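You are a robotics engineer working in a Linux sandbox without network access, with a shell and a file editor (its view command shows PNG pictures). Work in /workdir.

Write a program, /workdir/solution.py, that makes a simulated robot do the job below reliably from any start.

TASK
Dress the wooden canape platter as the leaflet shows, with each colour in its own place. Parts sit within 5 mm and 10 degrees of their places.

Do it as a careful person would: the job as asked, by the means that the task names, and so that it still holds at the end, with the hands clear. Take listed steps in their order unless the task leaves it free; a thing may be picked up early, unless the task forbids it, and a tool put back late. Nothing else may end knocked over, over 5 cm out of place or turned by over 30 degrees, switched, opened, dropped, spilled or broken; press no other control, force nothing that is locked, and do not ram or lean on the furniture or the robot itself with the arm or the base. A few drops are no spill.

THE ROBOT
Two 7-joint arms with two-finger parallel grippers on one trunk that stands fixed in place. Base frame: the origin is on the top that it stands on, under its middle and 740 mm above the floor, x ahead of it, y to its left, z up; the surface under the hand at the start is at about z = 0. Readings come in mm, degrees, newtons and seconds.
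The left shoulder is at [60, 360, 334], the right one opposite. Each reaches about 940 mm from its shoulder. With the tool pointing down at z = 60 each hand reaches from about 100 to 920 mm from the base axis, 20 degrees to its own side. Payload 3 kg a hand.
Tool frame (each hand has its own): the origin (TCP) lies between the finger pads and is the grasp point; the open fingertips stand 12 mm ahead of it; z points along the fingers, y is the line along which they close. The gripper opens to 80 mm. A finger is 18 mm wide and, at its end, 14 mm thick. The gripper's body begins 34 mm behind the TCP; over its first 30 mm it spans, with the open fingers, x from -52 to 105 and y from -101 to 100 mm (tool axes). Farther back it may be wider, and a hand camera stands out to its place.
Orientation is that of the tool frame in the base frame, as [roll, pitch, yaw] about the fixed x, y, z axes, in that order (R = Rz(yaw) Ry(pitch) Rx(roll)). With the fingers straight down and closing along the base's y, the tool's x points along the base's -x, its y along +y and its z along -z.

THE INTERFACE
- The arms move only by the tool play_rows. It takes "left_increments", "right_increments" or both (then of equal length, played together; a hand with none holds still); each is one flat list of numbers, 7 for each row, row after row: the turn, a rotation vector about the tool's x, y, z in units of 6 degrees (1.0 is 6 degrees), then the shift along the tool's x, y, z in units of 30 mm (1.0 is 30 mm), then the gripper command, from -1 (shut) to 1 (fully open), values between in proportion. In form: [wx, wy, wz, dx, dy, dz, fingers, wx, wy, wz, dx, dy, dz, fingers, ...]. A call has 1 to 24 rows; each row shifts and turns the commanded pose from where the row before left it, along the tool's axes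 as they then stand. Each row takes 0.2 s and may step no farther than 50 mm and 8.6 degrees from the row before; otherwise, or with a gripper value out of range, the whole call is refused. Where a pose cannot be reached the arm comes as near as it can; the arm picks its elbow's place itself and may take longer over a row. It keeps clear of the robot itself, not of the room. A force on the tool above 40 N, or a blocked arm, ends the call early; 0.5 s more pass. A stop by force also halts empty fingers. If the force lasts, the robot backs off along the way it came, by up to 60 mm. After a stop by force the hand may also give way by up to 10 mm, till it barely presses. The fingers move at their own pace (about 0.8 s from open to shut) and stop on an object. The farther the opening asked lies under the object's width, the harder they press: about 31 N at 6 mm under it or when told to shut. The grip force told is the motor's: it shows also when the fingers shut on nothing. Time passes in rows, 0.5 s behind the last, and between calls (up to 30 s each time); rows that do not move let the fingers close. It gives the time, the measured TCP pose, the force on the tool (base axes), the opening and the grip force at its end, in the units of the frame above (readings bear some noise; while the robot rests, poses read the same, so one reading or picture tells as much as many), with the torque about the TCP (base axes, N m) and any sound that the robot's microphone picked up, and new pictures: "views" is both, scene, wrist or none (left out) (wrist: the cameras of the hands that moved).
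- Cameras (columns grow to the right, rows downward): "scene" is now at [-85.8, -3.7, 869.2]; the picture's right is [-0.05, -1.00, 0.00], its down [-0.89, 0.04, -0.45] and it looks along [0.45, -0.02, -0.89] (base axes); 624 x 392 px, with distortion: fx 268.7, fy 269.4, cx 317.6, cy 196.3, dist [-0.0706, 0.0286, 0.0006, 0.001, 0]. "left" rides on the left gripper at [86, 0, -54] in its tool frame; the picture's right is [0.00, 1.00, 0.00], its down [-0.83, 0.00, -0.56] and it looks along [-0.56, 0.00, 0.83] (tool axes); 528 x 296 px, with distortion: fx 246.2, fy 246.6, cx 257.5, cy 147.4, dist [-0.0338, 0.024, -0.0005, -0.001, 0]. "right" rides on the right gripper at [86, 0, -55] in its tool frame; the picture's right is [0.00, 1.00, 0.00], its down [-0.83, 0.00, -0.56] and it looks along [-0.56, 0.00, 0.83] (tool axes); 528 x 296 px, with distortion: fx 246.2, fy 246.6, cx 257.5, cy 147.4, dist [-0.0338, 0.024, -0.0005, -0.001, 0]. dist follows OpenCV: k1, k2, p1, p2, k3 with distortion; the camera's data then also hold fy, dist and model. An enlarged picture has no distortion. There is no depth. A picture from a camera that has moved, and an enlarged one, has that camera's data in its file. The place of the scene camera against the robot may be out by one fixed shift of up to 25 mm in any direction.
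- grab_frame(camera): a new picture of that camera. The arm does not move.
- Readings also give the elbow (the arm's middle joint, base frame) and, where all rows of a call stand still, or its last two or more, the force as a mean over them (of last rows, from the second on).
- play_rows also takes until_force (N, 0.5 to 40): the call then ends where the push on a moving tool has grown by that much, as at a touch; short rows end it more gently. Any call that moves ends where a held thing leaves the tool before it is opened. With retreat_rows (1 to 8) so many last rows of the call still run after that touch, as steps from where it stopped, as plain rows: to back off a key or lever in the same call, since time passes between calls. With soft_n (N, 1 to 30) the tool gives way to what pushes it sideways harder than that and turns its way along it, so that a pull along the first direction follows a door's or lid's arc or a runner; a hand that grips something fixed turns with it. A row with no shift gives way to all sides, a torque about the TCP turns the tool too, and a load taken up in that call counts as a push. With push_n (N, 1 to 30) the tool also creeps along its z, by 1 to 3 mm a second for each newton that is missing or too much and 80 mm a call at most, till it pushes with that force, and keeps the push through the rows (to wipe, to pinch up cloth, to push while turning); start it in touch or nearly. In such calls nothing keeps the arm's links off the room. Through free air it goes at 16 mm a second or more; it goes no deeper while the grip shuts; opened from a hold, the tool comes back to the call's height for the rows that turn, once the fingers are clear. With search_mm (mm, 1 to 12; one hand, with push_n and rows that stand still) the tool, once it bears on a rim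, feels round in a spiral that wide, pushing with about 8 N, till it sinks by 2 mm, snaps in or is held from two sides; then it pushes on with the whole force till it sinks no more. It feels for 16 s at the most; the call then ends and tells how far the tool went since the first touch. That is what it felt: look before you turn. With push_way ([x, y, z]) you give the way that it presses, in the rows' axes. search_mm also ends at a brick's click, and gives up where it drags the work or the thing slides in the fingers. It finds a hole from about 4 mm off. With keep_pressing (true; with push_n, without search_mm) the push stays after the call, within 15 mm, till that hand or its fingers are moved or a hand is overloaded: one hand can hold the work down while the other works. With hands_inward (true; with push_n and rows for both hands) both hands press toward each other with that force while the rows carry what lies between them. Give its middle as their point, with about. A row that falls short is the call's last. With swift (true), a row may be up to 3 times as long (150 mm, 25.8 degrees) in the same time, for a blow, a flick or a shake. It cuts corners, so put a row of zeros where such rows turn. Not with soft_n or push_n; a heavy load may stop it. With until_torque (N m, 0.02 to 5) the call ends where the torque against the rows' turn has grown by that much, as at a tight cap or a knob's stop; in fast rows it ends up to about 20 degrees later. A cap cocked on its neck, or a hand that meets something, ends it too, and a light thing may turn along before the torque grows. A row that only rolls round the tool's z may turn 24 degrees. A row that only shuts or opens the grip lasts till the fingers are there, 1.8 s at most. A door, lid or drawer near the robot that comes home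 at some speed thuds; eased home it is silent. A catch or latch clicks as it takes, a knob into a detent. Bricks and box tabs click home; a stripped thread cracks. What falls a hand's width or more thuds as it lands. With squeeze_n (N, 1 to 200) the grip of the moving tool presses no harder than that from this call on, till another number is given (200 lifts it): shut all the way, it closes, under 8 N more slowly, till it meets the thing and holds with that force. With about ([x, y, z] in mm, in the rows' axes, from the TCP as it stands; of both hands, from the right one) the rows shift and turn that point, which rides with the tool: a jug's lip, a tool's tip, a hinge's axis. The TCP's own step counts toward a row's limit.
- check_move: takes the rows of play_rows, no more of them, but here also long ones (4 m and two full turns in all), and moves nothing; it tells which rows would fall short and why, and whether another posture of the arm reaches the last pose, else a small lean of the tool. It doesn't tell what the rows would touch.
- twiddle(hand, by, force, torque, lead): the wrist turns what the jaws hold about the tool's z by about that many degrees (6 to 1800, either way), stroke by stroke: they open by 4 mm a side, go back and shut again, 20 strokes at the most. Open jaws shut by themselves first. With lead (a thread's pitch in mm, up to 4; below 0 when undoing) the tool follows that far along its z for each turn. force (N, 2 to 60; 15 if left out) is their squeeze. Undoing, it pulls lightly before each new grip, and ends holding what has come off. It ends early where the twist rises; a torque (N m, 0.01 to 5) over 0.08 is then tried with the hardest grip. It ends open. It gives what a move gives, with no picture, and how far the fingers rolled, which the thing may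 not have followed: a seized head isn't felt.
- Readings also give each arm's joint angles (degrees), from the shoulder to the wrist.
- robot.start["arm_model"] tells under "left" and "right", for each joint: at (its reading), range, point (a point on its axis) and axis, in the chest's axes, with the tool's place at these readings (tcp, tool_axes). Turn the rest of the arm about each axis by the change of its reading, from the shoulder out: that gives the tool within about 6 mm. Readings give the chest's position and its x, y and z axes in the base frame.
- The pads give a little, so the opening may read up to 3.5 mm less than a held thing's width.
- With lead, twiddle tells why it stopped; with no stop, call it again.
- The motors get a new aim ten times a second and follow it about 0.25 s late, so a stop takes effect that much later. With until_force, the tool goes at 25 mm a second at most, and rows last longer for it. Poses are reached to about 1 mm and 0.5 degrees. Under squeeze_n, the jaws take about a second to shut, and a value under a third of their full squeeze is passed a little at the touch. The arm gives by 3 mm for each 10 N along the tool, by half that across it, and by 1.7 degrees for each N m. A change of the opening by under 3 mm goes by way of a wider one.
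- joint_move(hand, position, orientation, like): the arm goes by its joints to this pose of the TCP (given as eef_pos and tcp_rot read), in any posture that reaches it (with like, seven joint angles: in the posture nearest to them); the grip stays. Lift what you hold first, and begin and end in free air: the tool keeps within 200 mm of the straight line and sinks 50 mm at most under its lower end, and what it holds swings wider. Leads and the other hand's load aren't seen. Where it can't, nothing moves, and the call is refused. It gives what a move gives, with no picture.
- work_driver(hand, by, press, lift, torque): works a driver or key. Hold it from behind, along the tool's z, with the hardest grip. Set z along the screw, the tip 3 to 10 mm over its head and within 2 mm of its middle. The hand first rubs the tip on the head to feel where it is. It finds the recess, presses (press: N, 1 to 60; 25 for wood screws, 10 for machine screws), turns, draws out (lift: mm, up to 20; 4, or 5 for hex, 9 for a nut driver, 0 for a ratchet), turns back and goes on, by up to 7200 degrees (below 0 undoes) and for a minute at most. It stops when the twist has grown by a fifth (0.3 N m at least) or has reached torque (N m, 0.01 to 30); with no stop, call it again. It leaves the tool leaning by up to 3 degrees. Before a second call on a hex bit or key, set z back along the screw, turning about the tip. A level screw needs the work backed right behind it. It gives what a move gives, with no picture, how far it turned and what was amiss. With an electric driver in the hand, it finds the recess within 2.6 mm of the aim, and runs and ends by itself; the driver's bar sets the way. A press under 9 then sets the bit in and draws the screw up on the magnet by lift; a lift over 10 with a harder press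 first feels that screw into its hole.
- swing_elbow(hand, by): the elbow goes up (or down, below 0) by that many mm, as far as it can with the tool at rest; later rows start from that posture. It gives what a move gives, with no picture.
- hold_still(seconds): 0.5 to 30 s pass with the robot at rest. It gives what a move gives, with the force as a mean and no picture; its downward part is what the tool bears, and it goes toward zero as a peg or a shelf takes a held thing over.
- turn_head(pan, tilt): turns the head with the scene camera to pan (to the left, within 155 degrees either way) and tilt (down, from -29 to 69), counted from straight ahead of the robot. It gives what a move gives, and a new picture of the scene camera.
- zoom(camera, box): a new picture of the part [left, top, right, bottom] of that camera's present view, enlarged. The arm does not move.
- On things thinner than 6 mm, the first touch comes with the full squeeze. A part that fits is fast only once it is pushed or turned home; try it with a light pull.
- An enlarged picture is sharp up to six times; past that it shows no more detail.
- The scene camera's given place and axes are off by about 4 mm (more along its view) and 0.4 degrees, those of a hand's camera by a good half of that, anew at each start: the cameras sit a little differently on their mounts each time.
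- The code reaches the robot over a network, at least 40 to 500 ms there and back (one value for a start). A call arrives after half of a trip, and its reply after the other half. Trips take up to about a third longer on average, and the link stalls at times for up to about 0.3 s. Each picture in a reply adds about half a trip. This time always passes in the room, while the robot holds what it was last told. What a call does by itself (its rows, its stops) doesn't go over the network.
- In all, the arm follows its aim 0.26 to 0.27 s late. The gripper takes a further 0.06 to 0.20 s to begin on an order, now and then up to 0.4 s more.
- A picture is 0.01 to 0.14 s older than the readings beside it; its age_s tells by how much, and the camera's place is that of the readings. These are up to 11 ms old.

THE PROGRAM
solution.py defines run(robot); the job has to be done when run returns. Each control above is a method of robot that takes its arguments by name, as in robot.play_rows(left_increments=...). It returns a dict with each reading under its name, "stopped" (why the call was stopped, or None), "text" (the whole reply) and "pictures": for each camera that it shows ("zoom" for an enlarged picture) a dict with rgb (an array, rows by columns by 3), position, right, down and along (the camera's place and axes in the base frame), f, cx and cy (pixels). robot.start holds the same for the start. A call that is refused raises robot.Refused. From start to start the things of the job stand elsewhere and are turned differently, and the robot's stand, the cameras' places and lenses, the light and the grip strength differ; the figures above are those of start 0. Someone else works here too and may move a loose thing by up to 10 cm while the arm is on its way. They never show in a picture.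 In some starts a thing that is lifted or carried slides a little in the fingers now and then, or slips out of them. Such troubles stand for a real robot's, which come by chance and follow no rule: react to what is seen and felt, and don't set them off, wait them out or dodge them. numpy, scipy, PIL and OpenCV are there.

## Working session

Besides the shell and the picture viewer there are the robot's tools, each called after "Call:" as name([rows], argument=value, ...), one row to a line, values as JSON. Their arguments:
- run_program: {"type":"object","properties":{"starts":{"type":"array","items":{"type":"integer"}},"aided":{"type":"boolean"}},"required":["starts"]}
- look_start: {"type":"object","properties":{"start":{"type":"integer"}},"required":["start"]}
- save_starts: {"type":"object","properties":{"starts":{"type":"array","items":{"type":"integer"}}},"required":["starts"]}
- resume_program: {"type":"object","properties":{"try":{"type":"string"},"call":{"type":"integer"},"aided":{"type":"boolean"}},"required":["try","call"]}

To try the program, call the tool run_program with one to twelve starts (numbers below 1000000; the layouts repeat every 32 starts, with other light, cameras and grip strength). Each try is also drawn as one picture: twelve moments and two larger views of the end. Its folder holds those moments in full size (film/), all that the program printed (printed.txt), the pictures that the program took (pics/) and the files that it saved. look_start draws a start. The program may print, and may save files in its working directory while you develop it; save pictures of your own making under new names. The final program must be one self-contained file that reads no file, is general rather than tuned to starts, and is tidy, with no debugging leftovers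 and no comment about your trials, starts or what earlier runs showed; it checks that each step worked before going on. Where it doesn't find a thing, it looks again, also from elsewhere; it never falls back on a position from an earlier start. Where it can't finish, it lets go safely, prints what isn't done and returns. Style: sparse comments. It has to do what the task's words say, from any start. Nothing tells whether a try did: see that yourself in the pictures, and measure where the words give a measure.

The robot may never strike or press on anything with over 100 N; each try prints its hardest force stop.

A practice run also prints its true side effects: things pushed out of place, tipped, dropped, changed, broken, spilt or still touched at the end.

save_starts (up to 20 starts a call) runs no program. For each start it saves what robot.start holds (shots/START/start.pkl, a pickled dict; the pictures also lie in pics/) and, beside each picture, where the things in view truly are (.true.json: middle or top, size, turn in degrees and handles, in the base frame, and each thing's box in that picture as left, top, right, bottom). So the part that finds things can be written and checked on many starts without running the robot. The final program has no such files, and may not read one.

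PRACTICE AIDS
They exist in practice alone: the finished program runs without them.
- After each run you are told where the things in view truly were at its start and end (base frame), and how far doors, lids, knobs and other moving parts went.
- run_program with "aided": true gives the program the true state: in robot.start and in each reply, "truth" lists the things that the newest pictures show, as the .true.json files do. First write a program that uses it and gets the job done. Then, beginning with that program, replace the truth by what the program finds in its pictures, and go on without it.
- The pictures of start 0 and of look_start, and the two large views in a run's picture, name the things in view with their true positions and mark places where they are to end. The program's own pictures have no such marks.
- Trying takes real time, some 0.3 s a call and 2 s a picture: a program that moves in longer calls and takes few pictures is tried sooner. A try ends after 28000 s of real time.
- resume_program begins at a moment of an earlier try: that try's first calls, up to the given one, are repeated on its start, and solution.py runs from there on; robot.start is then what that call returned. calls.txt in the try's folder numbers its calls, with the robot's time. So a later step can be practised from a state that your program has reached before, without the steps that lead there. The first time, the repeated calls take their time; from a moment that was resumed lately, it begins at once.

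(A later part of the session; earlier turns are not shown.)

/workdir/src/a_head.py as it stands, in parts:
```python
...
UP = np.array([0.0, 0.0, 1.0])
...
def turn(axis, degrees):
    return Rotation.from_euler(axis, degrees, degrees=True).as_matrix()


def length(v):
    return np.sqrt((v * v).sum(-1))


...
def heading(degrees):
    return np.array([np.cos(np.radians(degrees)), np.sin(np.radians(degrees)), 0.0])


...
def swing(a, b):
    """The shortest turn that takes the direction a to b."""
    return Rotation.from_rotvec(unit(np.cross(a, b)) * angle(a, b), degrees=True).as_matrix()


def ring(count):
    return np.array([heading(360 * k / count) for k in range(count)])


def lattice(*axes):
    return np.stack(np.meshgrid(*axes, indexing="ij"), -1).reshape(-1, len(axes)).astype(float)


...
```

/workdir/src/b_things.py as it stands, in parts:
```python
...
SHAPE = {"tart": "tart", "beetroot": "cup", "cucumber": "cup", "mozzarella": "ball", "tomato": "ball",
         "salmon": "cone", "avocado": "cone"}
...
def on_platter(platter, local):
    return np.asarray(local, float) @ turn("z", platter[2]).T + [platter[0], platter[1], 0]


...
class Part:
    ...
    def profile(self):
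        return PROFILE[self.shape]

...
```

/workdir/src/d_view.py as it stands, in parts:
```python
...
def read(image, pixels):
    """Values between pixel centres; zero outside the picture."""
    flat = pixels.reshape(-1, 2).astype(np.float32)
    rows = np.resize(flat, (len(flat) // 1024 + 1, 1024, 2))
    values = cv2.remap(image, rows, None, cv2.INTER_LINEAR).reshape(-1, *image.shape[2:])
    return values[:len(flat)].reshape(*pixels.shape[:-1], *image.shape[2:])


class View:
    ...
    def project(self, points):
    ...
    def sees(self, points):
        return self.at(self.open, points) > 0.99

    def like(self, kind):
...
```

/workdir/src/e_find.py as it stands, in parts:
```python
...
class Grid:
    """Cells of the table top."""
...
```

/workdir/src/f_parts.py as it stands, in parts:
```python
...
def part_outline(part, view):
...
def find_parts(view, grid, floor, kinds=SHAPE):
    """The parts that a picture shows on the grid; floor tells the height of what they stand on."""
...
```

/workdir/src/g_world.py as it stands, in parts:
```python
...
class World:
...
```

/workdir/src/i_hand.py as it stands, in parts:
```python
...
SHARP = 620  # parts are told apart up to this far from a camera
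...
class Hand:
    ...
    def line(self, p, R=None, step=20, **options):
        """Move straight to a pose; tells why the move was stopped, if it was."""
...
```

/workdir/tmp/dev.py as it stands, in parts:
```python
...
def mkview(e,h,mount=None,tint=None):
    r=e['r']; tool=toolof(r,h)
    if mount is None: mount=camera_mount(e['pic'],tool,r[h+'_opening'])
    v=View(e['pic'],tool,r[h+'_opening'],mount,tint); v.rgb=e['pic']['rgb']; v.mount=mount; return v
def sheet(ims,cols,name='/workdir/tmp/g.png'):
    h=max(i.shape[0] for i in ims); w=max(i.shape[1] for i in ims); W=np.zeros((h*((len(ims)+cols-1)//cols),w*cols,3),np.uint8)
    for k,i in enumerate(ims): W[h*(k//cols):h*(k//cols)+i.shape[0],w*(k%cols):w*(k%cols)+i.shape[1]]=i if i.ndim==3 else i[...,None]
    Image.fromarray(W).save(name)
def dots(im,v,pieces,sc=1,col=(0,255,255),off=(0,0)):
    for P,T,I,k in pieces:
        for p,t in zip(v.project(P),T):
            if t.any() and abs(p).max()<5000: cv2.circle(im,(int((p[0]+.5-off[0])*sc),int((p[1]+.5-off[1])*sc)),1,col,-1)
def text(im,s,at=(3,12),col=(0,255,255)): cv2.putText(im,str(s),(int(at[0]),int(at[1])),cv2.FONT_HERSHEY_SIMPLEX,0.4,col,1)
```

```bash
cd /workdir; cat >> tmp/dev.py <<'E'
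KIND={'tart shell':'tart','beetroot cup':'beetroot','cucumber cup':'cucumber','mozzarella pearl':'mozzarella','cherry tomato':'tomato','salmon cone':'salmon','avocado cone':'avocado'}
def load(run):
    o=pickle.load(open(f'/workdir/runs/{run}/out.pkl','rb')); V=[]
    for e in o['log']:
        v=mkview(e,e['hand'],e['mount'],e['tint']); v.open=e['open'].astype(np.float32); v.truth=e['truth'] or []; v.e=e; V.append(v)
    w=World(*o['room'][:3]); w.platter=o['room'][3]
    return o,V,w
def alltruth(V):
    T={}
    for v in V:
        for t in v.truth: T[t['name'],tuple(t['centre'])]=t
    return list(T.values())
def crop(v,c,half=60,size=150):
    p=v.project(np.array(c,float)); r=half*246/length(v.position-c); sc=size/(2*r)
    M=np.array([[sc,0,(0.5-(p[0]-r))*sc-.5],[0,sc,(0.5-(p[1]-r))*sc-.5]]); 
    return cv2.warpAffine(v.rgb,M,(size,size),flags=cv2.INTER_CUBIC),sc,(p[0]-r,p[1]-r)
E
cat > tmp/ev.py <<'E'
exec(open('/workdir/tmp/dev.py').read())
import collections
stat=collections.defaultdict(list); bad=[]; n=0; tt=0
for run in sys.argv[1:]:
    o,V,w=load(run); T=[t for t in alltruth(V) if t['name'] in KIND]
    for i,v in enumerate(V[2:],2):
        c=v.position-v.axes[:,2]*v.position[2]/v.axes[2,2]
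        grid=Grid(np.maximum(c[:2]-520,[w.back-860,w.right]),np.minimum(c[:2]+520,[w.back,w.right+1130]),2.5)
        t0=time.time(); F=find_parts(v,grid,w.floor); tt+=time.time()-t0; n+=1
        F=[f for f in F if length(f.middle-v.position)<SHARP]
        used=set()
        for t in T:
            c=np.array(t['centre']); k=KIND[t['name']]
            m=[f for f in F if f.kind==k and length(f.middle-c)<20]
            vis=v.sees(c+ring(8)*(45 if SHAPE[k]=='cone' else 25)).all() and length(c-v.position)<SHARP
            if m:
                used.add(id(m[0])); stat[k,length(c-v.position)<330].append(np.r_[m[0].middle-c,m[0].score,1])
            elif vis:
                im,sc,off=crop(v,c); text(im,f'miss {k}'); text(im,f'{run[4:]} {i}',(3,145)); bad.append(im)
        for f in F:
            if id(f) not in used:
                im,sc,off=crop(v,f.middle); dots(im,v,part_outline(f,v),sc,off=off); text(im,f'FP {f.kind} {f.score:.2f}'); text(im,f'{run[4:]} {i}',(3,145)); bad.append(im)
for k in sorted(stat):
    a=np.array(stat[k]); print(k,len(a),'mean',a.mean(0)[:4],'sd',a.std(0)[:4],'p10 score',np.percentile(a[:,3],10).round(2))
print(len(bad),'bad; s/view',tt/n)
if bad: sheet(bad[:96],12)
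E
python - <<'E'
exec(open('/workdir/tmp/dev.py').read())
o,V,w=load('010_start14')
for t in alltruth(V):
    if t['name'] not in KIND: print(t)
E
python tmp/ev.py 010_start0 010_start1 010_start7 010_start14
```

```text
{'name': 'canape platter', 'centre': [290.0, -600.0, 24.0], 'size': [300.0, 140.0, 48.0], 'yaw': -90.0, 'tilt': 0, 'foot_top_z': [0.0, 48.0]}
{'name': 'garnish tray', 'centre': [290.0, -858.0, 6.0], 'size': [150.0, 270.0, 11.0], 'yaw': -90.0, 'tilt': 0, 'foot_top_z': [0.0, 11.0]}
{'name': 'pressing plate', 'centre': [400.0, -105.0, 18.0], 'size': [151.0, 47.0, 36.0], 'yaw': -90.0, 'tilt': 0, 'foot_top_z': [0.0, 36.0]}
{'name': 'pusher block', 'centre': [315.0, -140.0, 20.0], 'size': [25.0, 25.0, 40.0], 'yaw': 90.0, 'tilt': 0, 'foot_top_z': [0.0, 40.0]}
{'name': 'pusher block', 'centre': [315.0, -55.0, 20.0], 'size': [25.0, 25.0, 40.0], 'yaw': 90.0, 'tilt': 0, 'foot_top_z': [0.0, 40.0]}
{'name': 'star knob', 'centre': [230.0, -140.0, 12.0], 'size': [42.0, 40.0, 24.0], 'yaw': 90.0, 'tilt': 0, 'foot_top_z': [0.0, 24.0]}
{'name': 'star knob', 'centre': [230.0, -55.0, 12.0], 'size': [42.0, 40.0, 24.0], 'yaw': 90.0, 'tilt': 0, 'foot_top_z': [0.0, 24.0]}
{'name': 'terrine press leaflet', 'centre': [579.0, 150.0, 133.0], 'size': [420.0, 193.0, 265.0], 'yaw': -90.0, 'tilt': 0, 'foot_top_z': [0.0, 265.0]}
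{'name': 'canape leaflet', 'centre': [579.0, -600.0, 133.0], 'size': [420.0, 193.0, 265.0], 'yaw': -90.0, 'tilt': 0, 'foot_top_z': [0.0, 265.0]}
{'name': 'pastry tray', 'centre': [217.0, -336.0, 6.0], 'size': [185.0, 185.0, 11.0], 'yaw': -86.0, 'tilt': 0, 'foot_top_z': [0.0, 11.0]}
{'name': 'bridge bar', 'centre': [175.0, 150.0, 6.0], 'size': [266.0, 28.0, 12.0], 'yaw': -90.0, 'tilt': 0, 'foot_top_z': [0.0, 12.0]}
{'name': 'cone stand', 'centre': [395.0, -350.0, 15.0], 'size': [110.0, 110.0, 30.0], 'yaw': -90.0, 'tilt': 0, 'foot_top_z': [0.0, 30.0]}
{'name': 'terrine press', 'centre': [290.0, 150.0, 67.0], 'size': [270.0, 116.0, 134.0], 'yaw': -90.0, 'tilt': 0, 'foot_top_z': [0.0, 134.0]}
{'name': 'drip tray', 'centre': [290.0, 415.0, 10.0], 'size': [190.0, 85.0, 20.0], 'yaw': -90.0, 'tilt': 0, 'foot_top_z': [0.0, 20.0]}
{'name': 'terrine mould', 'centre': [400.0, 415.0, 30.0], 'size': [160.0, 56.0, 60.0], 'yaw': -90.0, 'tilt': 0, 'foot_top_z': [0.0, 60.0]}
('avocado', np.False_) 51 mean [-0.71  0.65  0.11  0.9 ] sd [1.12 1.42 0.29 0.11] p10 score 0.74
('avocado', np.True_) 14 mean [-0.39  0.55 -0.85  0.92] sd [1.06 1.03 0.41 0.1 ] p10 score 0.74
('beetroot', np.False_) 28 mean [-0.71 -0.63 -0.55  0.76] sd [2.04 1.83 1.72 0.15] p10 score 0.57
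('beetroot', np.True_) 15 mean [ 0.24  0.4  -1.03  0.72] sd [2.   1.66 1.75 0.17] p10 score 0.53
('cucumber', np.False_) 54 mean [-0.68 -0.26  0.23  0.86] sd [1.38 1.32 1.22 0.15] p10 score 0.67
('cucumber', np.True_) 9 mean [-0.63  0.04  0.33  0.91] sd [0.83 1.   0.63 0.14] p10 score 0.72
('mozzarella', np.False_) 41 mean [-1.06 -0.36  0.74  0.9 ] sd [1.25 1.37 0.26 0.12] p10 score 0.7
('mozzarella', np.True_) 14 mean [-0.66 -0.15  0.42  0.78] sd [0.58 0.6  0.15 0.12] p10 score 0.67
('salmon', np.False_) 17 mean [-0.68  0.43  0.02  0.93] sd [0.75 1.03 0.24 0.05] p10 score 0.87
('salmon', np.True_) 6 mean [-0.93  0.16 -0.75  0.88] sd [0.79 1.   0.34 0.13] p10 score 0.73
('tart', np.False_) 84 mean [-0.74  0.02 -1.    0.83] sd [1.47 2.34 2.18 0.17] p10 score 0.6
('tart', np.True_) 19 mean [-1.07 -0.03 -1.86  0.85] sd [1.21 1.28 1.7  0.15] p10 score 0.71
('tomato', np.False_) 32 mean [-0.96 -0.22  0.22  0.96] sd [1.36 1.35 1.3  0.06] p10 score 0.89
('tomato', np.True_) 14 mean [-0.65 -0.06 -0.69  0.98] sd [0.52 0.99 1.67 0.05] p10 score 0.96
183 bad; s/view 6.502224400464226
```

View /workdir/tmp/g.png

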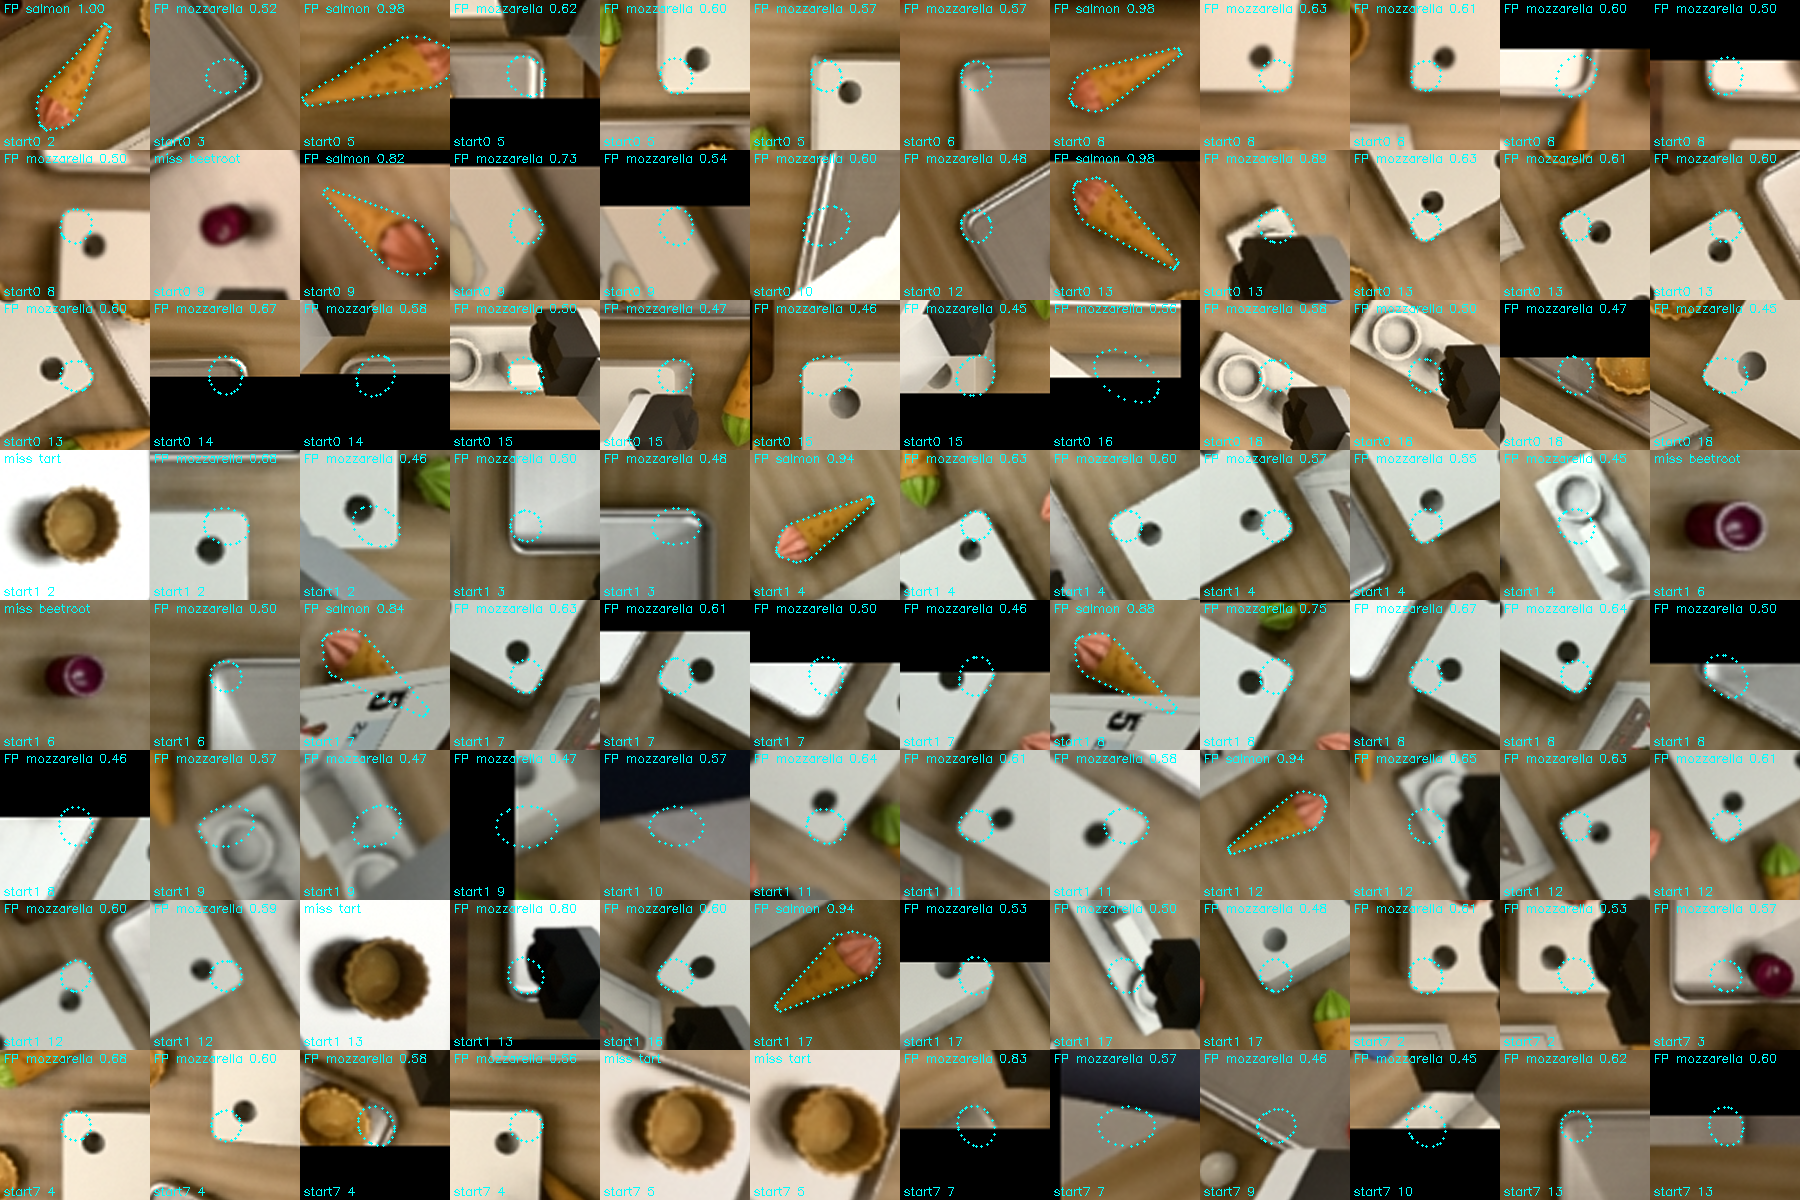

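Call:
run_program(starts=[34,35,36,38,45,48,54,60], aided=true)

```text
start 34: the program ran to its end; ended at 117 s after 67 calls; force stops 0; side effects: none; picture: runs/011_start34/film.png
truly, at the start (base frame, mm): canape platter middle [390.0, -100.0, 24.0], turned -90.0 degrees; tart shell middle [326.0, 145.0, 12.0], turned -34.0 degrees; beetroot cup middle [580.0, -372.0, 11.0], turned 58.0 degrees; mozzarella pearl middle [175.0, -177.0, 11.0], turned 156.0 degrees; salmon cone middle [505.0, 47.0, 11.0], turned 90.0 degrees; tart shell middle [166.0, -70.0, 8.0], turned 113.0 degrees; cucumber cup middle [492.0, -508.0, 11.0], turned -53.0 degrees; cherry tomato middle [509.0, -103.0, 11.0], turned -2.0 degrees; avocado cone middle [365.0, 318.0, 11.0], turned -23.0 degrees; tart shell middle [614.0, 182.0, 8.0], turned 171.0 degrees; beetroot cup middle [258.0, -106.0, 11.0], turned -17.0 degrees; mozzarella pearl middle [300.0, -495.0, 11.0], turned 33.0 degrees; avocado cone middle [505.0, -45.0, 11.0], turned 95.0 degrees; tart shell middle [511.0, 267.0, 8.0], turned 93.0 degrees; cucumber cup middle [529.0, -183.0, 11.0], turned -131.0 degrees; cherry tomato middle [545.0, -234.0, 11.0], turned -95.0 degrees
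truly, at the end (base frame, mm): canape platter middle [390.0, -100.0, 24.0], turned -90.0 degrees; tart shell middle [326.0, 145.0, 12.0], turned -34.0 degrees; beetroot cup middle [580.0, -372.0, 11.0], turned 58.0 degrees; mozzarella pearl middle [175.0, -177.0, 11.0], turned 156.0 degrees; salmon cone middle [505.0, 47.0, 11.0], turned 90.0 degrees; tart shell middle [166.0, -70.0, 8.0], turned 113.0 degrees; cucumber cup middle [492.0, -508.0, 11.0], turned -53.0 degrees; cherry tomato middle [509.0, -103.0, 11.0], turned -2.0 degrees; avocado cone middle [365.0, 318.0, 11.0], turned -23.0 degrees; tart shell middle [614.0, 182.0, 8.0], turned 171.0 degrees; beetroot cup middle [258.0, -106.0, 11.0], turned -17.0 degrees; mozzarella pearl middle [300.0, -495.0, 11.0], turned 33.0 degrees; avocado cone middle [505.0, -45.0, 11.0], turned 95.0 degrees; tart shell middle [511.0, 267.0, 8.0], turned 93.0 degrees; cucumber cup middle [529.0, -183.0, 11.0], turned -131.0 degrees; cherry tomato middle [545.0, -234.0, 11.0], turned -95.0 degrees
views 16 23 things 16 moves 42 dev [1.59 0.57 2.7 ] [7.22 1.23 6.5 ] clock 117.0 145

start 35: the program ran to its end; ended at 155 s after 80 calls; force stops 0; side effects: none; picture: runs/011_start35/film.png
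truly, at the start (base frame, mm): canape platter middle [390.0, 50.0, 24.0], turned -90.0 degrees; tart shell middle [414.0, 452.0, 8.0], turned -90.0 degrees; beetroot cup middle [165.0, 11.0, 11.0], turned 123.0 degrees; mozzarella pearl middle [212.0, -67.0, 11.0], turned 106.0 degrees; salmon cone middle [612.0, 326.0, 11.0], turned 10.0 degrees; tart shell middle [121.0, 118.0, 8.0], turned 1.0 degrees; cucumber cup middle [454.0, -364.0, 11.0], turned 100.0 degrees; cherry tomato middle [222.0, -337.0, 11.0], turned 7.0 degrees; avocado cone middle [277.0, 158.0, 11.0], turned -116.0 degrees; tart shell middle [357.0, 363.0, 12.0], turned 124.0 degrees; beetroot cup middle [285.0, 58.0, 11.0], turned 103.0 degrees; mozzarella pearl middle [385.0, -363.0, 11.0], turned -76.0 degrees; avocado cone middle [507.0, 414.0, 11.0], turned 56.0 degrees; tart shell middle [212.0, 81.0, 8.0], turned 79.0 degrees; cucumber cup middle [280.0, -90.0, 11.0], turned 23.0 degrees; cherry tomato middle [228.0, 20.0, 11.0], turned 36.0 degrees
truly, at the end (base frame, mm): canape platter middle [390.0, 50.0, 24.0], turned -90.0 degrees; tart shell middle [414.0, 452.0, 8.0], turned -90.0 degrees; beetroot cup middle [165.0, 11.0, 11.0], turned 123.0 degrees; mozzarella pearl middle [212.0, -67.0, 11.0], turned 106.0 degrees; salmon cone middle [612.0, 326.0, 11.0], turned 10.0 degrees; tart shell middle [121.0, 118.0, 8.0], turned 1.0 degrees; cucumber cup middle [454.0, -364.0, 11.0], turned 100.0 degrees; cherry tomato middle [222.0, -337.0, 11.0], turned 7.0 degrees; avocado cone middle [277.0, 158.0, 11.0], turned -116.0 degrees; tart shell middle [357.0, 363.0, 12.0], turned 124.0 degrees; beetroot cup middle [285.0, 58.0, 11.0], turned 103.0 degrees; mozzarella pearl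 middle [385.0, -363.0, 11.0], turned -76.0 degrees; avocado cone middle [507.0, 414.0, 11.0], turned 56.0 degrees; tart shell middle [212.0, 81.0, 8.0], turned 79.0 degrees; cucumber cup middle [280.0, -90.0, 11.0], turned 23.0 degrees; cherry tomato middle [228.0, 20.0, 11.0], turned 36.0 degrees
posture left [ 16.   3.   0. 115.  43.  69.  51.] [ 8.  0. -9. -0.  0.  0. -0.]
posture left [ 28.  -2.  42. 148.   7.  68.   5.] [ 9.  0. -9.  0. -1. -0.  0.]
views 20 28 things 16 moves 50 dev [1.68 0.65 2.99] [8.67 1.78 8.2 ] clock 154.0 170

start 36: the program ran to its end; ended at 118 s after 66 calls; force stops 0; side effects: none; picture: runs/011_start36/film.png
truly, at the start (base frame, mm): canape platter middle [348.0, 28.0, 24.0], turned -176.0 degrees; tart shell middle [343.0, 393.0, 8.0], turned 69.0 degrees; beetroot cup middle [376.0, -353.0, 11.0], turned -41.0 degrees; mozzarella pearl middle [217.0, -196.0, 11.0], turned -5.0 degrees; salmon cone middle [144.0, 84.0, 11.0], turned -40.0 degrees; tart shell middle [185.0, 261.0, 8.0], turned 84.0 degrees; cucumber cup middle [378.0, -263.0, 15.0], turned -106.0 degrees; cherry tomato middle [133.0, -77.0, 11.0], turned -149.0 degrees; avocado cone middle [613.0, 364.0, 11.0], turned -77.0 degrees; tart shell middle [264.0, 435.0, 8.0], turned -166.0 degrees; beetroot cup middle [452.0, -271.0, 15.0], turned -10.0 degrees; mozzarella pearl middle [436.0, -93.0, 11.0], turned -39.0 degrees; avocado cone middle [452.0, 358.0, 11.0], turned -61.0 degrees; tart shell middle [351.0, 268.0, 12.0], turned -45.0 degrees; cucumber cup middle [246.0, -115.0, 11.0], turned 23.0 degrees; cherry tomato middle [410.0, -435.0, 11.0], turned 147.0 degrees
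truly, at the end (base frame, mm): canape platter middle [348.0, 28.0, 24.0], turned -176.0 degrees; tart shell middle [343.0, 393.0, 8.0], turned 69.0 degrees; beetroot cup middle [376.0, -353.0, 11.0], turned -41.0 degrees; mozzarella pearl middle [217.0, -196.0, 11.0], turned -5.0 degrees; salmon cone middle [144.0, 84.0, 11.0], turned -40.0 degrees; tart shell middle [185.0, 261.0, 8.0], turned 84.0 degrees; cucumber cup middle [378.0, -263.0, 15.0], turned -106.0 degrees; cherry tomato middle [133.0, -77.0, 11.0], turned -149.0 degrees; avocado cone middle [613.0, 364.0, 11.0], turned -77.0 degrees; tart shell middle [264.0, 435.0, 8.0], turned -166.0 degrees; beetroot cup middle [452.0, -271.0, 15.0], turned -10.0 degrees; mozzarella pearl middle [436.0, -93.0, 11.0], turned -39.0 degrees; avocado cone middle [452.0, 358.0, 11.0], turned -61.0 degrees; tart shell middle [351.0, 268.0, 12.0], turned -45.0 degrees; cucumber cup middle [246.0, -115.0, 11.0], turned 23.0 degrees; cherry tomato middle [410.0, -435.0, 11.0], turned 147.0 degrees
posture right [ 39.  -2.  -2. 121. -36.  70. -67.] [-13.   0.  13.  -0.   0.  -0.   0.]
views 15 23 things 16 moves 41 dev [1.27 0.69 2.77] [12.63  1.57  6.7 ] clock 117.5 140

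start 38: the program ran to its end; ended at 151 s after 83 calls; force stops 0; side effects: none; picture: runs/011_start38/film.png
truly, at the start (base frame, mm): canape platter middle [354.0, -350.0, 24.0], turned -92.0 degrees; tart shell middle [321.0, -97.0, 12.0], turned 68.0 degrees; beetroot cup middle [464.0, -357.0, 11.0], turned 20.0 degrees; salmon cone middle [665.0, -56.0, 11.0], turned -127.0 degrees; tart shell middle [227.0, -72.0, 12.0], turned 86.0 degrees; cherry tomato middle [479.0, -420.0, 11.0], turned 176.0 degrees; avocado cone middle [176.0, 101.0, 11.0], turned 23.0 degrees; tart shell middle [373.0, 42.0, 8.0], turned 4.0 degrees; beetroot cup middle [464.0, -280.0, 11.0], turned 174.0 degrees; mozzarella pearl middle [630.0, -599.0, 11.0], turned -106.0 degrees; avocado cone middle [493.0, 23.0, 11.0], turned 15.0 degrees; tart shell middle [184.0, -231.0, 8.0], turned -158.0 degrees; cucumber cup middle [309.0, -751.0, 11.0], turned 93.0 degrees; cherry tomato middle [513.0, -635.0, 11.0], turned 56.0 degrees; salmon cone middle [21.0, -166.0, 11.0], turned 12.0 degrees; cone stand middle [445.0, -100.0, 15.0], turned -90.0 degrees
truly, at the end (base frame, mm): canape platter middle [354.0, -350.0, 24.0], turned -92.0 degrees; tart shell middle [321.0, -97.0, 12.0], turned 68.0 degrees; beetroot cup middle [464.0, -357.0, 11.0], turned 20.0 degrees; salmon cone middle [665.0, -56.0, 11.0], turned -127.0 degrees; tart shell middle [227.0, -72.0, 12.0], turned 86.0 degrees; cherry tomato middle [479.0, -420.0, 11.0], turned 176.0 degrees; avocado cone middle [176.0, 101.0, 11.0], turned 23.0 degrees; tart shell middle [373.0, 42.0, 8.0], turned 4.0 degrees; beetroot cup middle [464.0, -280.0, 11.0], turned 174.0 degrees; avocado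 cone middle [493.0, 23.0, 11.0], turned 15.0 degrees; tart shell middle [184.0, -231.0, 8.0], turned -158.0 degrees; cucumber cup middle [309.0, -751.0, 11.0], turned 93.0 degrees; salmon cone middle [21.0, -166.0, 11.0], turned 12.0 degrees; pusher block middle [365.0, 110.0, 20.0], turned 90.0 degrees; pressing plate middle [450.0, 145.0, 18.0], turned -90.0 degrees; pusher block middle [365.0, 195.0, 20.0], turned 90.0 degrees
posture left [ 22.  -5.  -1.  87.   0. 106.  21.] [ 8. -0. -8.  0. -1. -0.  1.]
posture right [  9.   4.   7. 132.   6.  69.  -1.] [-8.  0.  8. -0. -1.  0.  1.]
posture right [-30.  -4.   3. 138.  39.  71.  69.] [ 10.  -0. -10.   0.  -1.  -0.   1.]
look canape leaflet (629.0, -350.0, 133.0) no camera can be brought over that place
views 20 29 things 24 moves 52 dev [1.96 0.68 2.82] [10.33  1.59  7.1 ] clock 150.3 181

start 45: the program ran to its end; ended at 99 s after 59 calls; force stops 0; side effects: none; picture: runs/011_start45/film.png
truly, at the start (base frame, mm): canape platter middle [365.0, -104.0, 24.0], turned -92.0 degrees; tart shell middle [537.0, 37.0, 8.0], turned 21.0 degrees; beetroot cup middle [526.0, -53.0, 11.0], turned -100.0 degrees; mozzarella pearl middle [470.0, -93.0, 11.0], turned 167.0 degrees; salmon cone middle [599.0, 274.0, 11.0], turned 179.0 degrees; tart shell middle [188.0, -99.0, 8.0], turned 19.0 degrees; cucumber cup middle [360.0, -329.0, 15.0], turned 158.0 degrees; cherry tomato middle [556.0, -356.0, 11.0], turned 112.0 degrees; avocado cone middle [473.0, 271.0, 11.0], turned 98.0 degrees; tart shell middle [417.0, 288.0, 8.0], turned -72.0 degrees; beetroot cup middle [316.0, -405.0, 15.0], turned -105.0 degrees; mozzarella pearl middle [150.0, -164.0, 11.0], turned 123.0 degrees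; avocado cone middle [662.0, 187.0, 11.0], turned 24.0 degrees; tart shell middle [167.0, 194.0, 8.0], turned 141.0 degrees; cucumber cup middle [533.0, -270.0, 11.0], turned -178.0 degrees; cherry tomato middle [485.0, -244.0, 11.0], turned 118.0 degrees
truly, at the end (base frame, mm): canape platter middle [365.0, -104.0, 24.0], turned -92.0 degrees; tart shell middle [537.0, 37.0, 8.0], turned 21.0 degrees; salmon cone middle [599.0, 274.0, 11.0], turned 179.0 degrees; tart shell middle [188.0, -99.0, 8.0], turned 19.0 degrees; cucumber cup middle [360.0, -329.0, 15.0], turned 158.0 degrees; avocado cone middle [473.0, 271.0, 11.0], turned 98.0 degrees; tart shell middle [417.0, 288.0, 8.0], turned -72.0 degrees; beetroot cup middle [316.0, -405.0, 15.0], turned -105.0 degrees; mozzarella pearl middle [150.0, -164.0, 11.0], turned 123.0 degrees; avocado cone middle [662.0, 187.0, 11.0], turned 24.0 degrees; tart shell middle [167.0, 194.0, 8.0], turned 141.0 degrees; salmon cone middle [463.0, 118.0, 49.0], turned 90.0 degrees; garnish tray middle [277.0, -362.0, 6.0], turned -91.0 degrees; pastry tray middle [317.0, 173.0, 6.0], turned -90.0 degrees; cone stand middle [495.0, 150.0, 15.0], turned -90.0 degrees
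views 13 20 things 16 moves 37 dev [1.91 0.72 2.58] [7.5 2.5 7. ] clock 99.1 120

start 48: the program ran to its end; ended at 107 s after 65 calls; force stops 0; side effects: none; picture: runs/011_start48/film.png
truly, at the start (base frame, mm): canape platter middle [390.0, -100.0, 24.0], turned -90.0 degrees; tart shell middle [105.0, -3.0, 8.0], turned -117.0 degrees; beetroot cup middle [338.0, -386.0, 15.0], turned 112.0 degrees; mozzarella pearl middle [268.0, -101.0, 11.0], turned -37.0 degrees; salmon cone middle [656.0, 121.0, 11.0], turned 173.0 degrees; tart shell middle [420.0, 298.0, 8.0], turned 174.0 degrees; cucumber cup middle [512.0, -67.0, 11.0], turned -66.0 degrees; cherry tomato middle [283.0, -194.0, 11.0], turned 33.0 degrees; avocado cone middle [553.0, 248.0, 11.0], turned 92.0 degrees; tart shell middle [285.0, 232.0, 12.0], turned 23.0 degrees; beetroot cup middle [399.0, -462.0, 11.0], turned 115.0 degrees; mozzarella pearl middle [516.0, -129.0, 11.0], turned -151.0 degrees; avocado cone middle [438.0, 221.0, 16.0], turned 114.0 degrees; tart shell middle [244.0, -34.0, 8.0], turned -75.0 degrees; cucumber cup middle [189.0, -211.0, 11.0], turned -22.0 degrees; cherry tomato middle [506.0, -220.0, 11.0], turned 176.0 degrees
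truly, at the end (base frame, mm): canape platter middle [390.0, -100.0, 24.0], turned -90.0 degrees; tart shell middle [105.0, -3.0, 8.0], turned -117.0 degrees; beetroot cup middle [338.0, -386.0, 15.0], turned 112.0 degrees; mozzarella pearl middle [268.0, -101.0, 11.0], turned -37.0 degrees; salmon cone middle [656.0, 121.0, 11.0], turned 173.0 degrees; tart shell middle [420.0, 298.0, 8.0], turned 174.0 degrees; cucumber cup middle [512.0, -67.0, 11.0], turned -66.0 degrees; cherry tomato middle [283.0, -194.0, 11.0], turned 33.0 degrees; avocado cone middle [553.0, 248.0, 11.0], turned 92.0 degrees; tart shell middle [285.0, 232.0, 12.0], turned 23.0 degrees; beetroot cup middle [399.0, -462.0, 11.0], turned 115.0 degrees; mozzarella pearl middle [516.0, -129.0, 11.0], turned -151.0 degrees; avocado cone middle [438.0, 221.0, 16.0], turned 114.0 degrees; tart shell middle [244.0, -34.0, 8.0], turned -75.0 degrees; cucumber cup middle [189.0, -211.0, 11.0], turned -22.0 degrees; cherry tomato middle [506.0, -220.0, 11.0], turned 176.0 degrees
views 15 22 things 16 moves 41 dev [1.01 0.66 2.52] [6.54 1.71 6.2 ] clock 107.2 139

start 54: the program ran to its end; ended at 106 s after 57 calls; force stops 0; side effects: none; picture: runs/011_start54/film.png
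truly, at the start (base frame, mm): canape platter middle [390.0, -200.0, 24.0], turned -90.0 degrees; tart shell middle [190.0, -186.0, 8.0], turned 25.0 degrees; beetroot cup middle [611.0, -463.0, 11.0], turned -29.0 degrees; salmon cone middle [601.0, 164.0, 11.0], turned 140.0 degrees; tart shell middle [96.0, 45.0, 8.0], turned 69.0 degrees; cucumber cup middle [244.0, -293.0, 11.0], turned 151.0 degrees; cherry tomato middle [541.0, -306.0, 11.0], turned -160.0 degrees; avocado cone middle [636.0, 79.0, 11.0], turned -56.0 degrees; tart shell middle [270.0, -107.0, 8.0], turned 12.0 degrees; beetroot cup middle [501.0, -235.0, 11.0], turned -70.0 degrees; mozzarella pearl middle [688.0, -459.0, 11.0], turned -141.0 degrees; avocado cone middle [511.0, 156.0, 11.0], turned -99.0 degrees; tart shell middle [269.0, -221.0, 8.0], turned -8.0 degrees; cucumber cup middle [536.0, -170.0, 11.0], turned -165.0 degrees; cherry tomato middle [488.0, -602.0, 11.0], turned 80.0 degrees; salmon cone middle [498.0, -58.0, 11.0], turned 18.0 degrees
truly, at the end (base frame, mm): canape platter middle [390.0, -200.0, 24.0], turned -90.0 degrees; tart shell middle [190.0, -186.0, 8.0], turned 25.0 degrees; beetroot cup middle [611.0, -463.0, 11.0], turned -29.0 degrees; mozzarella pearl middle [188.0, -493.0, 11.0], turned 107.0 degrees; salmon cone middle [601.0, 164.0, 11.0], turned 140.0 degrees; tart shell middle [96.0, 45.0, 8.0], turned 69.0 degrees; cucumber cup middle [244.0, -293.0, 11.0], turned 151.0 degrees; cherry tomato middle [541.0, -306.0, 11.0], turned -160.0 degrees; avocado cone middle [636.0, 79.0, 11.0], turned -56.0 degrees; tart shell middle [270.0, -107.0, 8.0], turned 12.0 degrees; beetroot cup middle [501.0, -235.0, 11.0], turned -70.0 degrees; mozzarella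 pearl middle [688.0, -459.0, 11.0], turned -141.0 degrees; avocado cone middle [511.0, 156.0, 11.0], turned -99.0 degrees; tart shell middle [269.0, -221.0, 8.0], turned -8.0 degrees; cucumber cup middle [536.0, -170.0, 11.0], turned -165.0 degrees; salmon cone middle [498.0, -58.0, 11.0], turned 18.0 degrees
posture right [ 49.  -3.  -2. 124. -41.  57. -80.] [-15.   0.  15.  -0.   1.  -0.  -0.]
views 15 21 things 17 moves 34 dev [1.9  0.78 2.98] [15.3   1.81  7.2 ] clock 105.4 128

start 60: the program ran to its end; ended at 132 s after 61 calls; force stops 0; side effects: none; picture: runs/011_start60/film.png
truly, at the start (base frame, mm): canape platter middle [273.0, -105.0, 24.0], turned 58.0 degrees; tart shell middle [349.0, 149.0, 12.0], turned -4.0 degrees; beetroot cup middle [562.0, -454.0, 11.0], turned 22.0 degrees; mozzarella pearl middle [100.0, -219.0, 11.0], turned 41.0 degrees; salmon cone middle [484.0, -28.0, 11.0], turned -57.0 degrees; tart shell middle [170.0, 190.0, 8.0], turned -89.0 degrees; cucumber cup middle [447.0, -494.0, 11.0], turned -51.0 degrees; cherry tomato middle [420.0, -390.0, 15.0], turned 90.0 degrees; avocado cone middle [604.0, 189.0, 11.0], turned 94.0 degrees; tart shell middle [483.0, 258.0, 8.0], turned -56.0 degrees; beetroot cup middle [448.0, -334.0, 15.0], turned 133.0 degrees; mozzarella pearl middle [352.0, -479.0, 11.0], turned 33.0 degrees; avocado cone middle [491.0, -156.0, 11.0], turned 92.0 degrees; tart shell middle [453.0, 45.0, 8.0], turned 92.0 degrees; cucumber cup middle [575.0, -379.0, 11.0], turned -92.0 degrees; cherry tomato middle [523.0, -240.0, 11.0], turned 130.0 degrees
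truly, at the end (base frame, mm): canape platter middle [273.0, -105.0, 24.0], turned 58.0 degrees; tart shell middle [349.0, 149.0, 12.0], turned -4.0 degrees; mozzarella pearl middle [100.0, -219.0, 11.0], turned 41.0 degrees; salmon cone middle [484.0, -28.0, 11.0], turned -57.0 degrees; tart shell middle [170.0, 190.0, 8.0], turned -89.0 degrees; avocado cone middle [604.0, 189.0, 11.0], turned 94.0 degrees; tart shell middle [483.0, 258.0, 8.0], turned -56.0 degrees; mozzarella pearl middle [352.0, -479.0, 11.0], turned 33.0 degrees; avocado cone middle [491.0, -156.0, 11.0], turned 92.0 degrees; tart shell middle [453.0, 45.0, 8.0], turned 92.0 degrees; cherry tomato middle [523.0, -240.0, 11.0], turned 130.0 degrees; salmon cone middle [545.0, 35.0, 11.0], turned 161.0 degrees; cone stand middle [495.0, 150.0, 15.0], turned -90.0 degrees; pressing plate middle [500.0, 395.0, 18.0], turned -90.0 degrees; pusher block middle [415.0, 360.0, 20.0], turned 90.0 degrees; star knob middle [330.0, 360.0, 12.0], turned 90.0 degrees
posture right [ 62.  -3.   2. 124.  39.  63.  74.] [-9. -0.  9. -0.  0.  0. -0.]
posture right [ 43.   2.   8. 118. -40.  60. -79.] [-16.   0.  16.  -0.  -1.   1.   0.]
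posture right [ 50.  -0.  -0. 153.  12.  75.  14.] [-18.   0.  18.   0.   0.  -0.   0.]
views 14 21 things 16 moves 38 dev [2.75 0.92 3.33] [18.47  2.72  8.1 ] clock 130.7 145
```

```bash
cd /workdir; cat >> tmp/dev.py <<'E'
def truepart(t):
    k=KIND[t['name']]; c=np.array(t['centre'],float); ax=UP.copy()
    if SHAPE[k]=='cone' and t['tilt']>20: ax=np.sin(np.radians(t['tilt']))*heading(t['yaw'])+np.cos(np.radians(t['tilt']))*UP
    p=Part(k,c,ax); p.foot=c-ax*p.profile[-1,0]/2; return p
def hullmask(v,p,lo=-1,hi=100,shrink=0):
    pr=p.profile; hs=np.unique(np.clip(np.r_[pr[:,0],lo,hi],max(lo,pr[0,0]),min(hi,pr[-1,0]))); rs=np.interp(hs,*pr.T)
    P=np.vstack([ring(24)*r+h*UP for h,r in zip(hs,rs)])@swing(UP,p.axis).T+p.foot
    m=np.zeros(v.open.shape,np.uint8)
    if ((P-v.position)@v.axes[:,2]).min()>30: cv2.fillConvexPoly(m,cv2.convexHull((v.project(P)*8).round().astype(np.int32)),1,shift=3)
    if shrink>0: m=cv2.erode(m,np.ones((2*shrink+1,)*2,np.uint8))
    if shrink<0: m=cv2.dilate(m,np.ones((-2*shrink+1,)*2,np.uint8))
    return (m>0)&(v.open>0)
E
cat > tmp/col.py <<'E'
exec(open('/workdir/tmp/dev.py').read())
import collections,os
S=collections.defaultdict(list); rng=np.random.default_rng(0)
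for run in sorted(os.listdir('runs')):
    if run[:3] not in ('010','011'): continue
    o,V,w=load(run); T=[t for t in alltruth(V) if t['name'] in KIND]
    P=[truepart(t) for t in T]
    for v in V[2:]:
        raw=v.colour.copy(); raw[...,:2]+=v.tint[:2]
        def add(k,m,n=40):
            c=raw[m]
            if len(c): c=c[rng.integers(len(c),size=n)]; S[k].append(np.c_[c,np.tile(v.tint,(n,1)),np.tile(v.e['tint'],(n,1))])
        for p in P:
            if length(p.middle-v.position)>560: continue
            if p.shape=='cone':
                # settle the truth's direction by colour
                best=max((replace(p,axis=a,foot=p.middle-45*a) for a in [turn('z',d)@p.axis for d in (0,90,180,270)]),key=lambda q:v.like('tart')[hullmask(v,q,0,65)].sum()+v.like(p.kind)[hullmask(v,q,75,90)].sum())
                add('wafer',hullmask(v,best,0,68,2)&~hullmask(v,best,69,90,-1)); add(p.kind,hullmask(v,best,72,90,1)&~hullmask(v,best,0,72,0))
            else: add(p.kind,hullmask(v,p,shrink=2))
        g=w.grid.points[::3,::3]; wood=ndimage.binary_erosion(o['wood']>.5,iterations=2)[::3,::3]
        px=v.project(g[wood&v.sees(g)&(length(g-v.position)<600)]).round().astype(int); m=np.zeros(v.open.shape,bool); m[px[:,1],px[:,0]]=1; add('table',m,300)
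        g=on_platter(w.platter,lattice(np.arange(-140,140,5),np.arange(-60,60,5),[22])); px=v.project(g[v.sees(g)]).round().astype(int); m[:]=0; m[px[:,1],px[:,0]]=1; add('platter',m,80)
S={k:np.vstack(x) for k,x in S.items()}; pickle.dump(S,open('tmp/col.pkl','wb'))
E
python tmp/col.py; cat > tmp/t.py <<'E'
exec(open('/workdir/tmp/dev.py').read())
S=pickle.load(open('tmp/col.pkl','rb'))
col=dict(table=(120,120,120),platter=(120,70,30),tart=(255,170,0),wafer=(255,255,0),avocado=(120,255,0),cucumber=(0,170,90),salmon=(255,150,150),tomato=(255,0,0),beetroot=(220,0,220),mozzarella=(120,200,255))
ims=[]
for lo,hi in ((0,30),(30,50),(50,75),(75,105),(105,145),(145,255)):
    im=np.zeros((560,560,3),np.uint8)
    for g in range(-100,160,20):
        cv2.line(im,(int(220+g*2.4),0),(int(220+g*2.4),560),(35,35,35) if g else (80,80,80)); cv2.line(im,(0,int(280-g*2.4)),(560,int(280-g*2.4)),(35,35,35) if g else (80,80,80))
    for k,c in col.items():
        x=S[k]; x=x[(x[:,2]>=lo)&(x[:,2]<hi)][:: 8 if k=='table' else 3 if k in('platter','tart','wafer') else 1]
        a,b=(x[:,:2]-x[:,3:5]).T
        im[np.clip(280-b*2.4,0,559).astype(int),np.clip(220+a*2.4,0,559).astype(int)]=c
    text(im,f'{lo}-{hi}'); ims.append(im)
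sheet(ims,3)
E
python tmp/t.py
```

```text
(no output)
```

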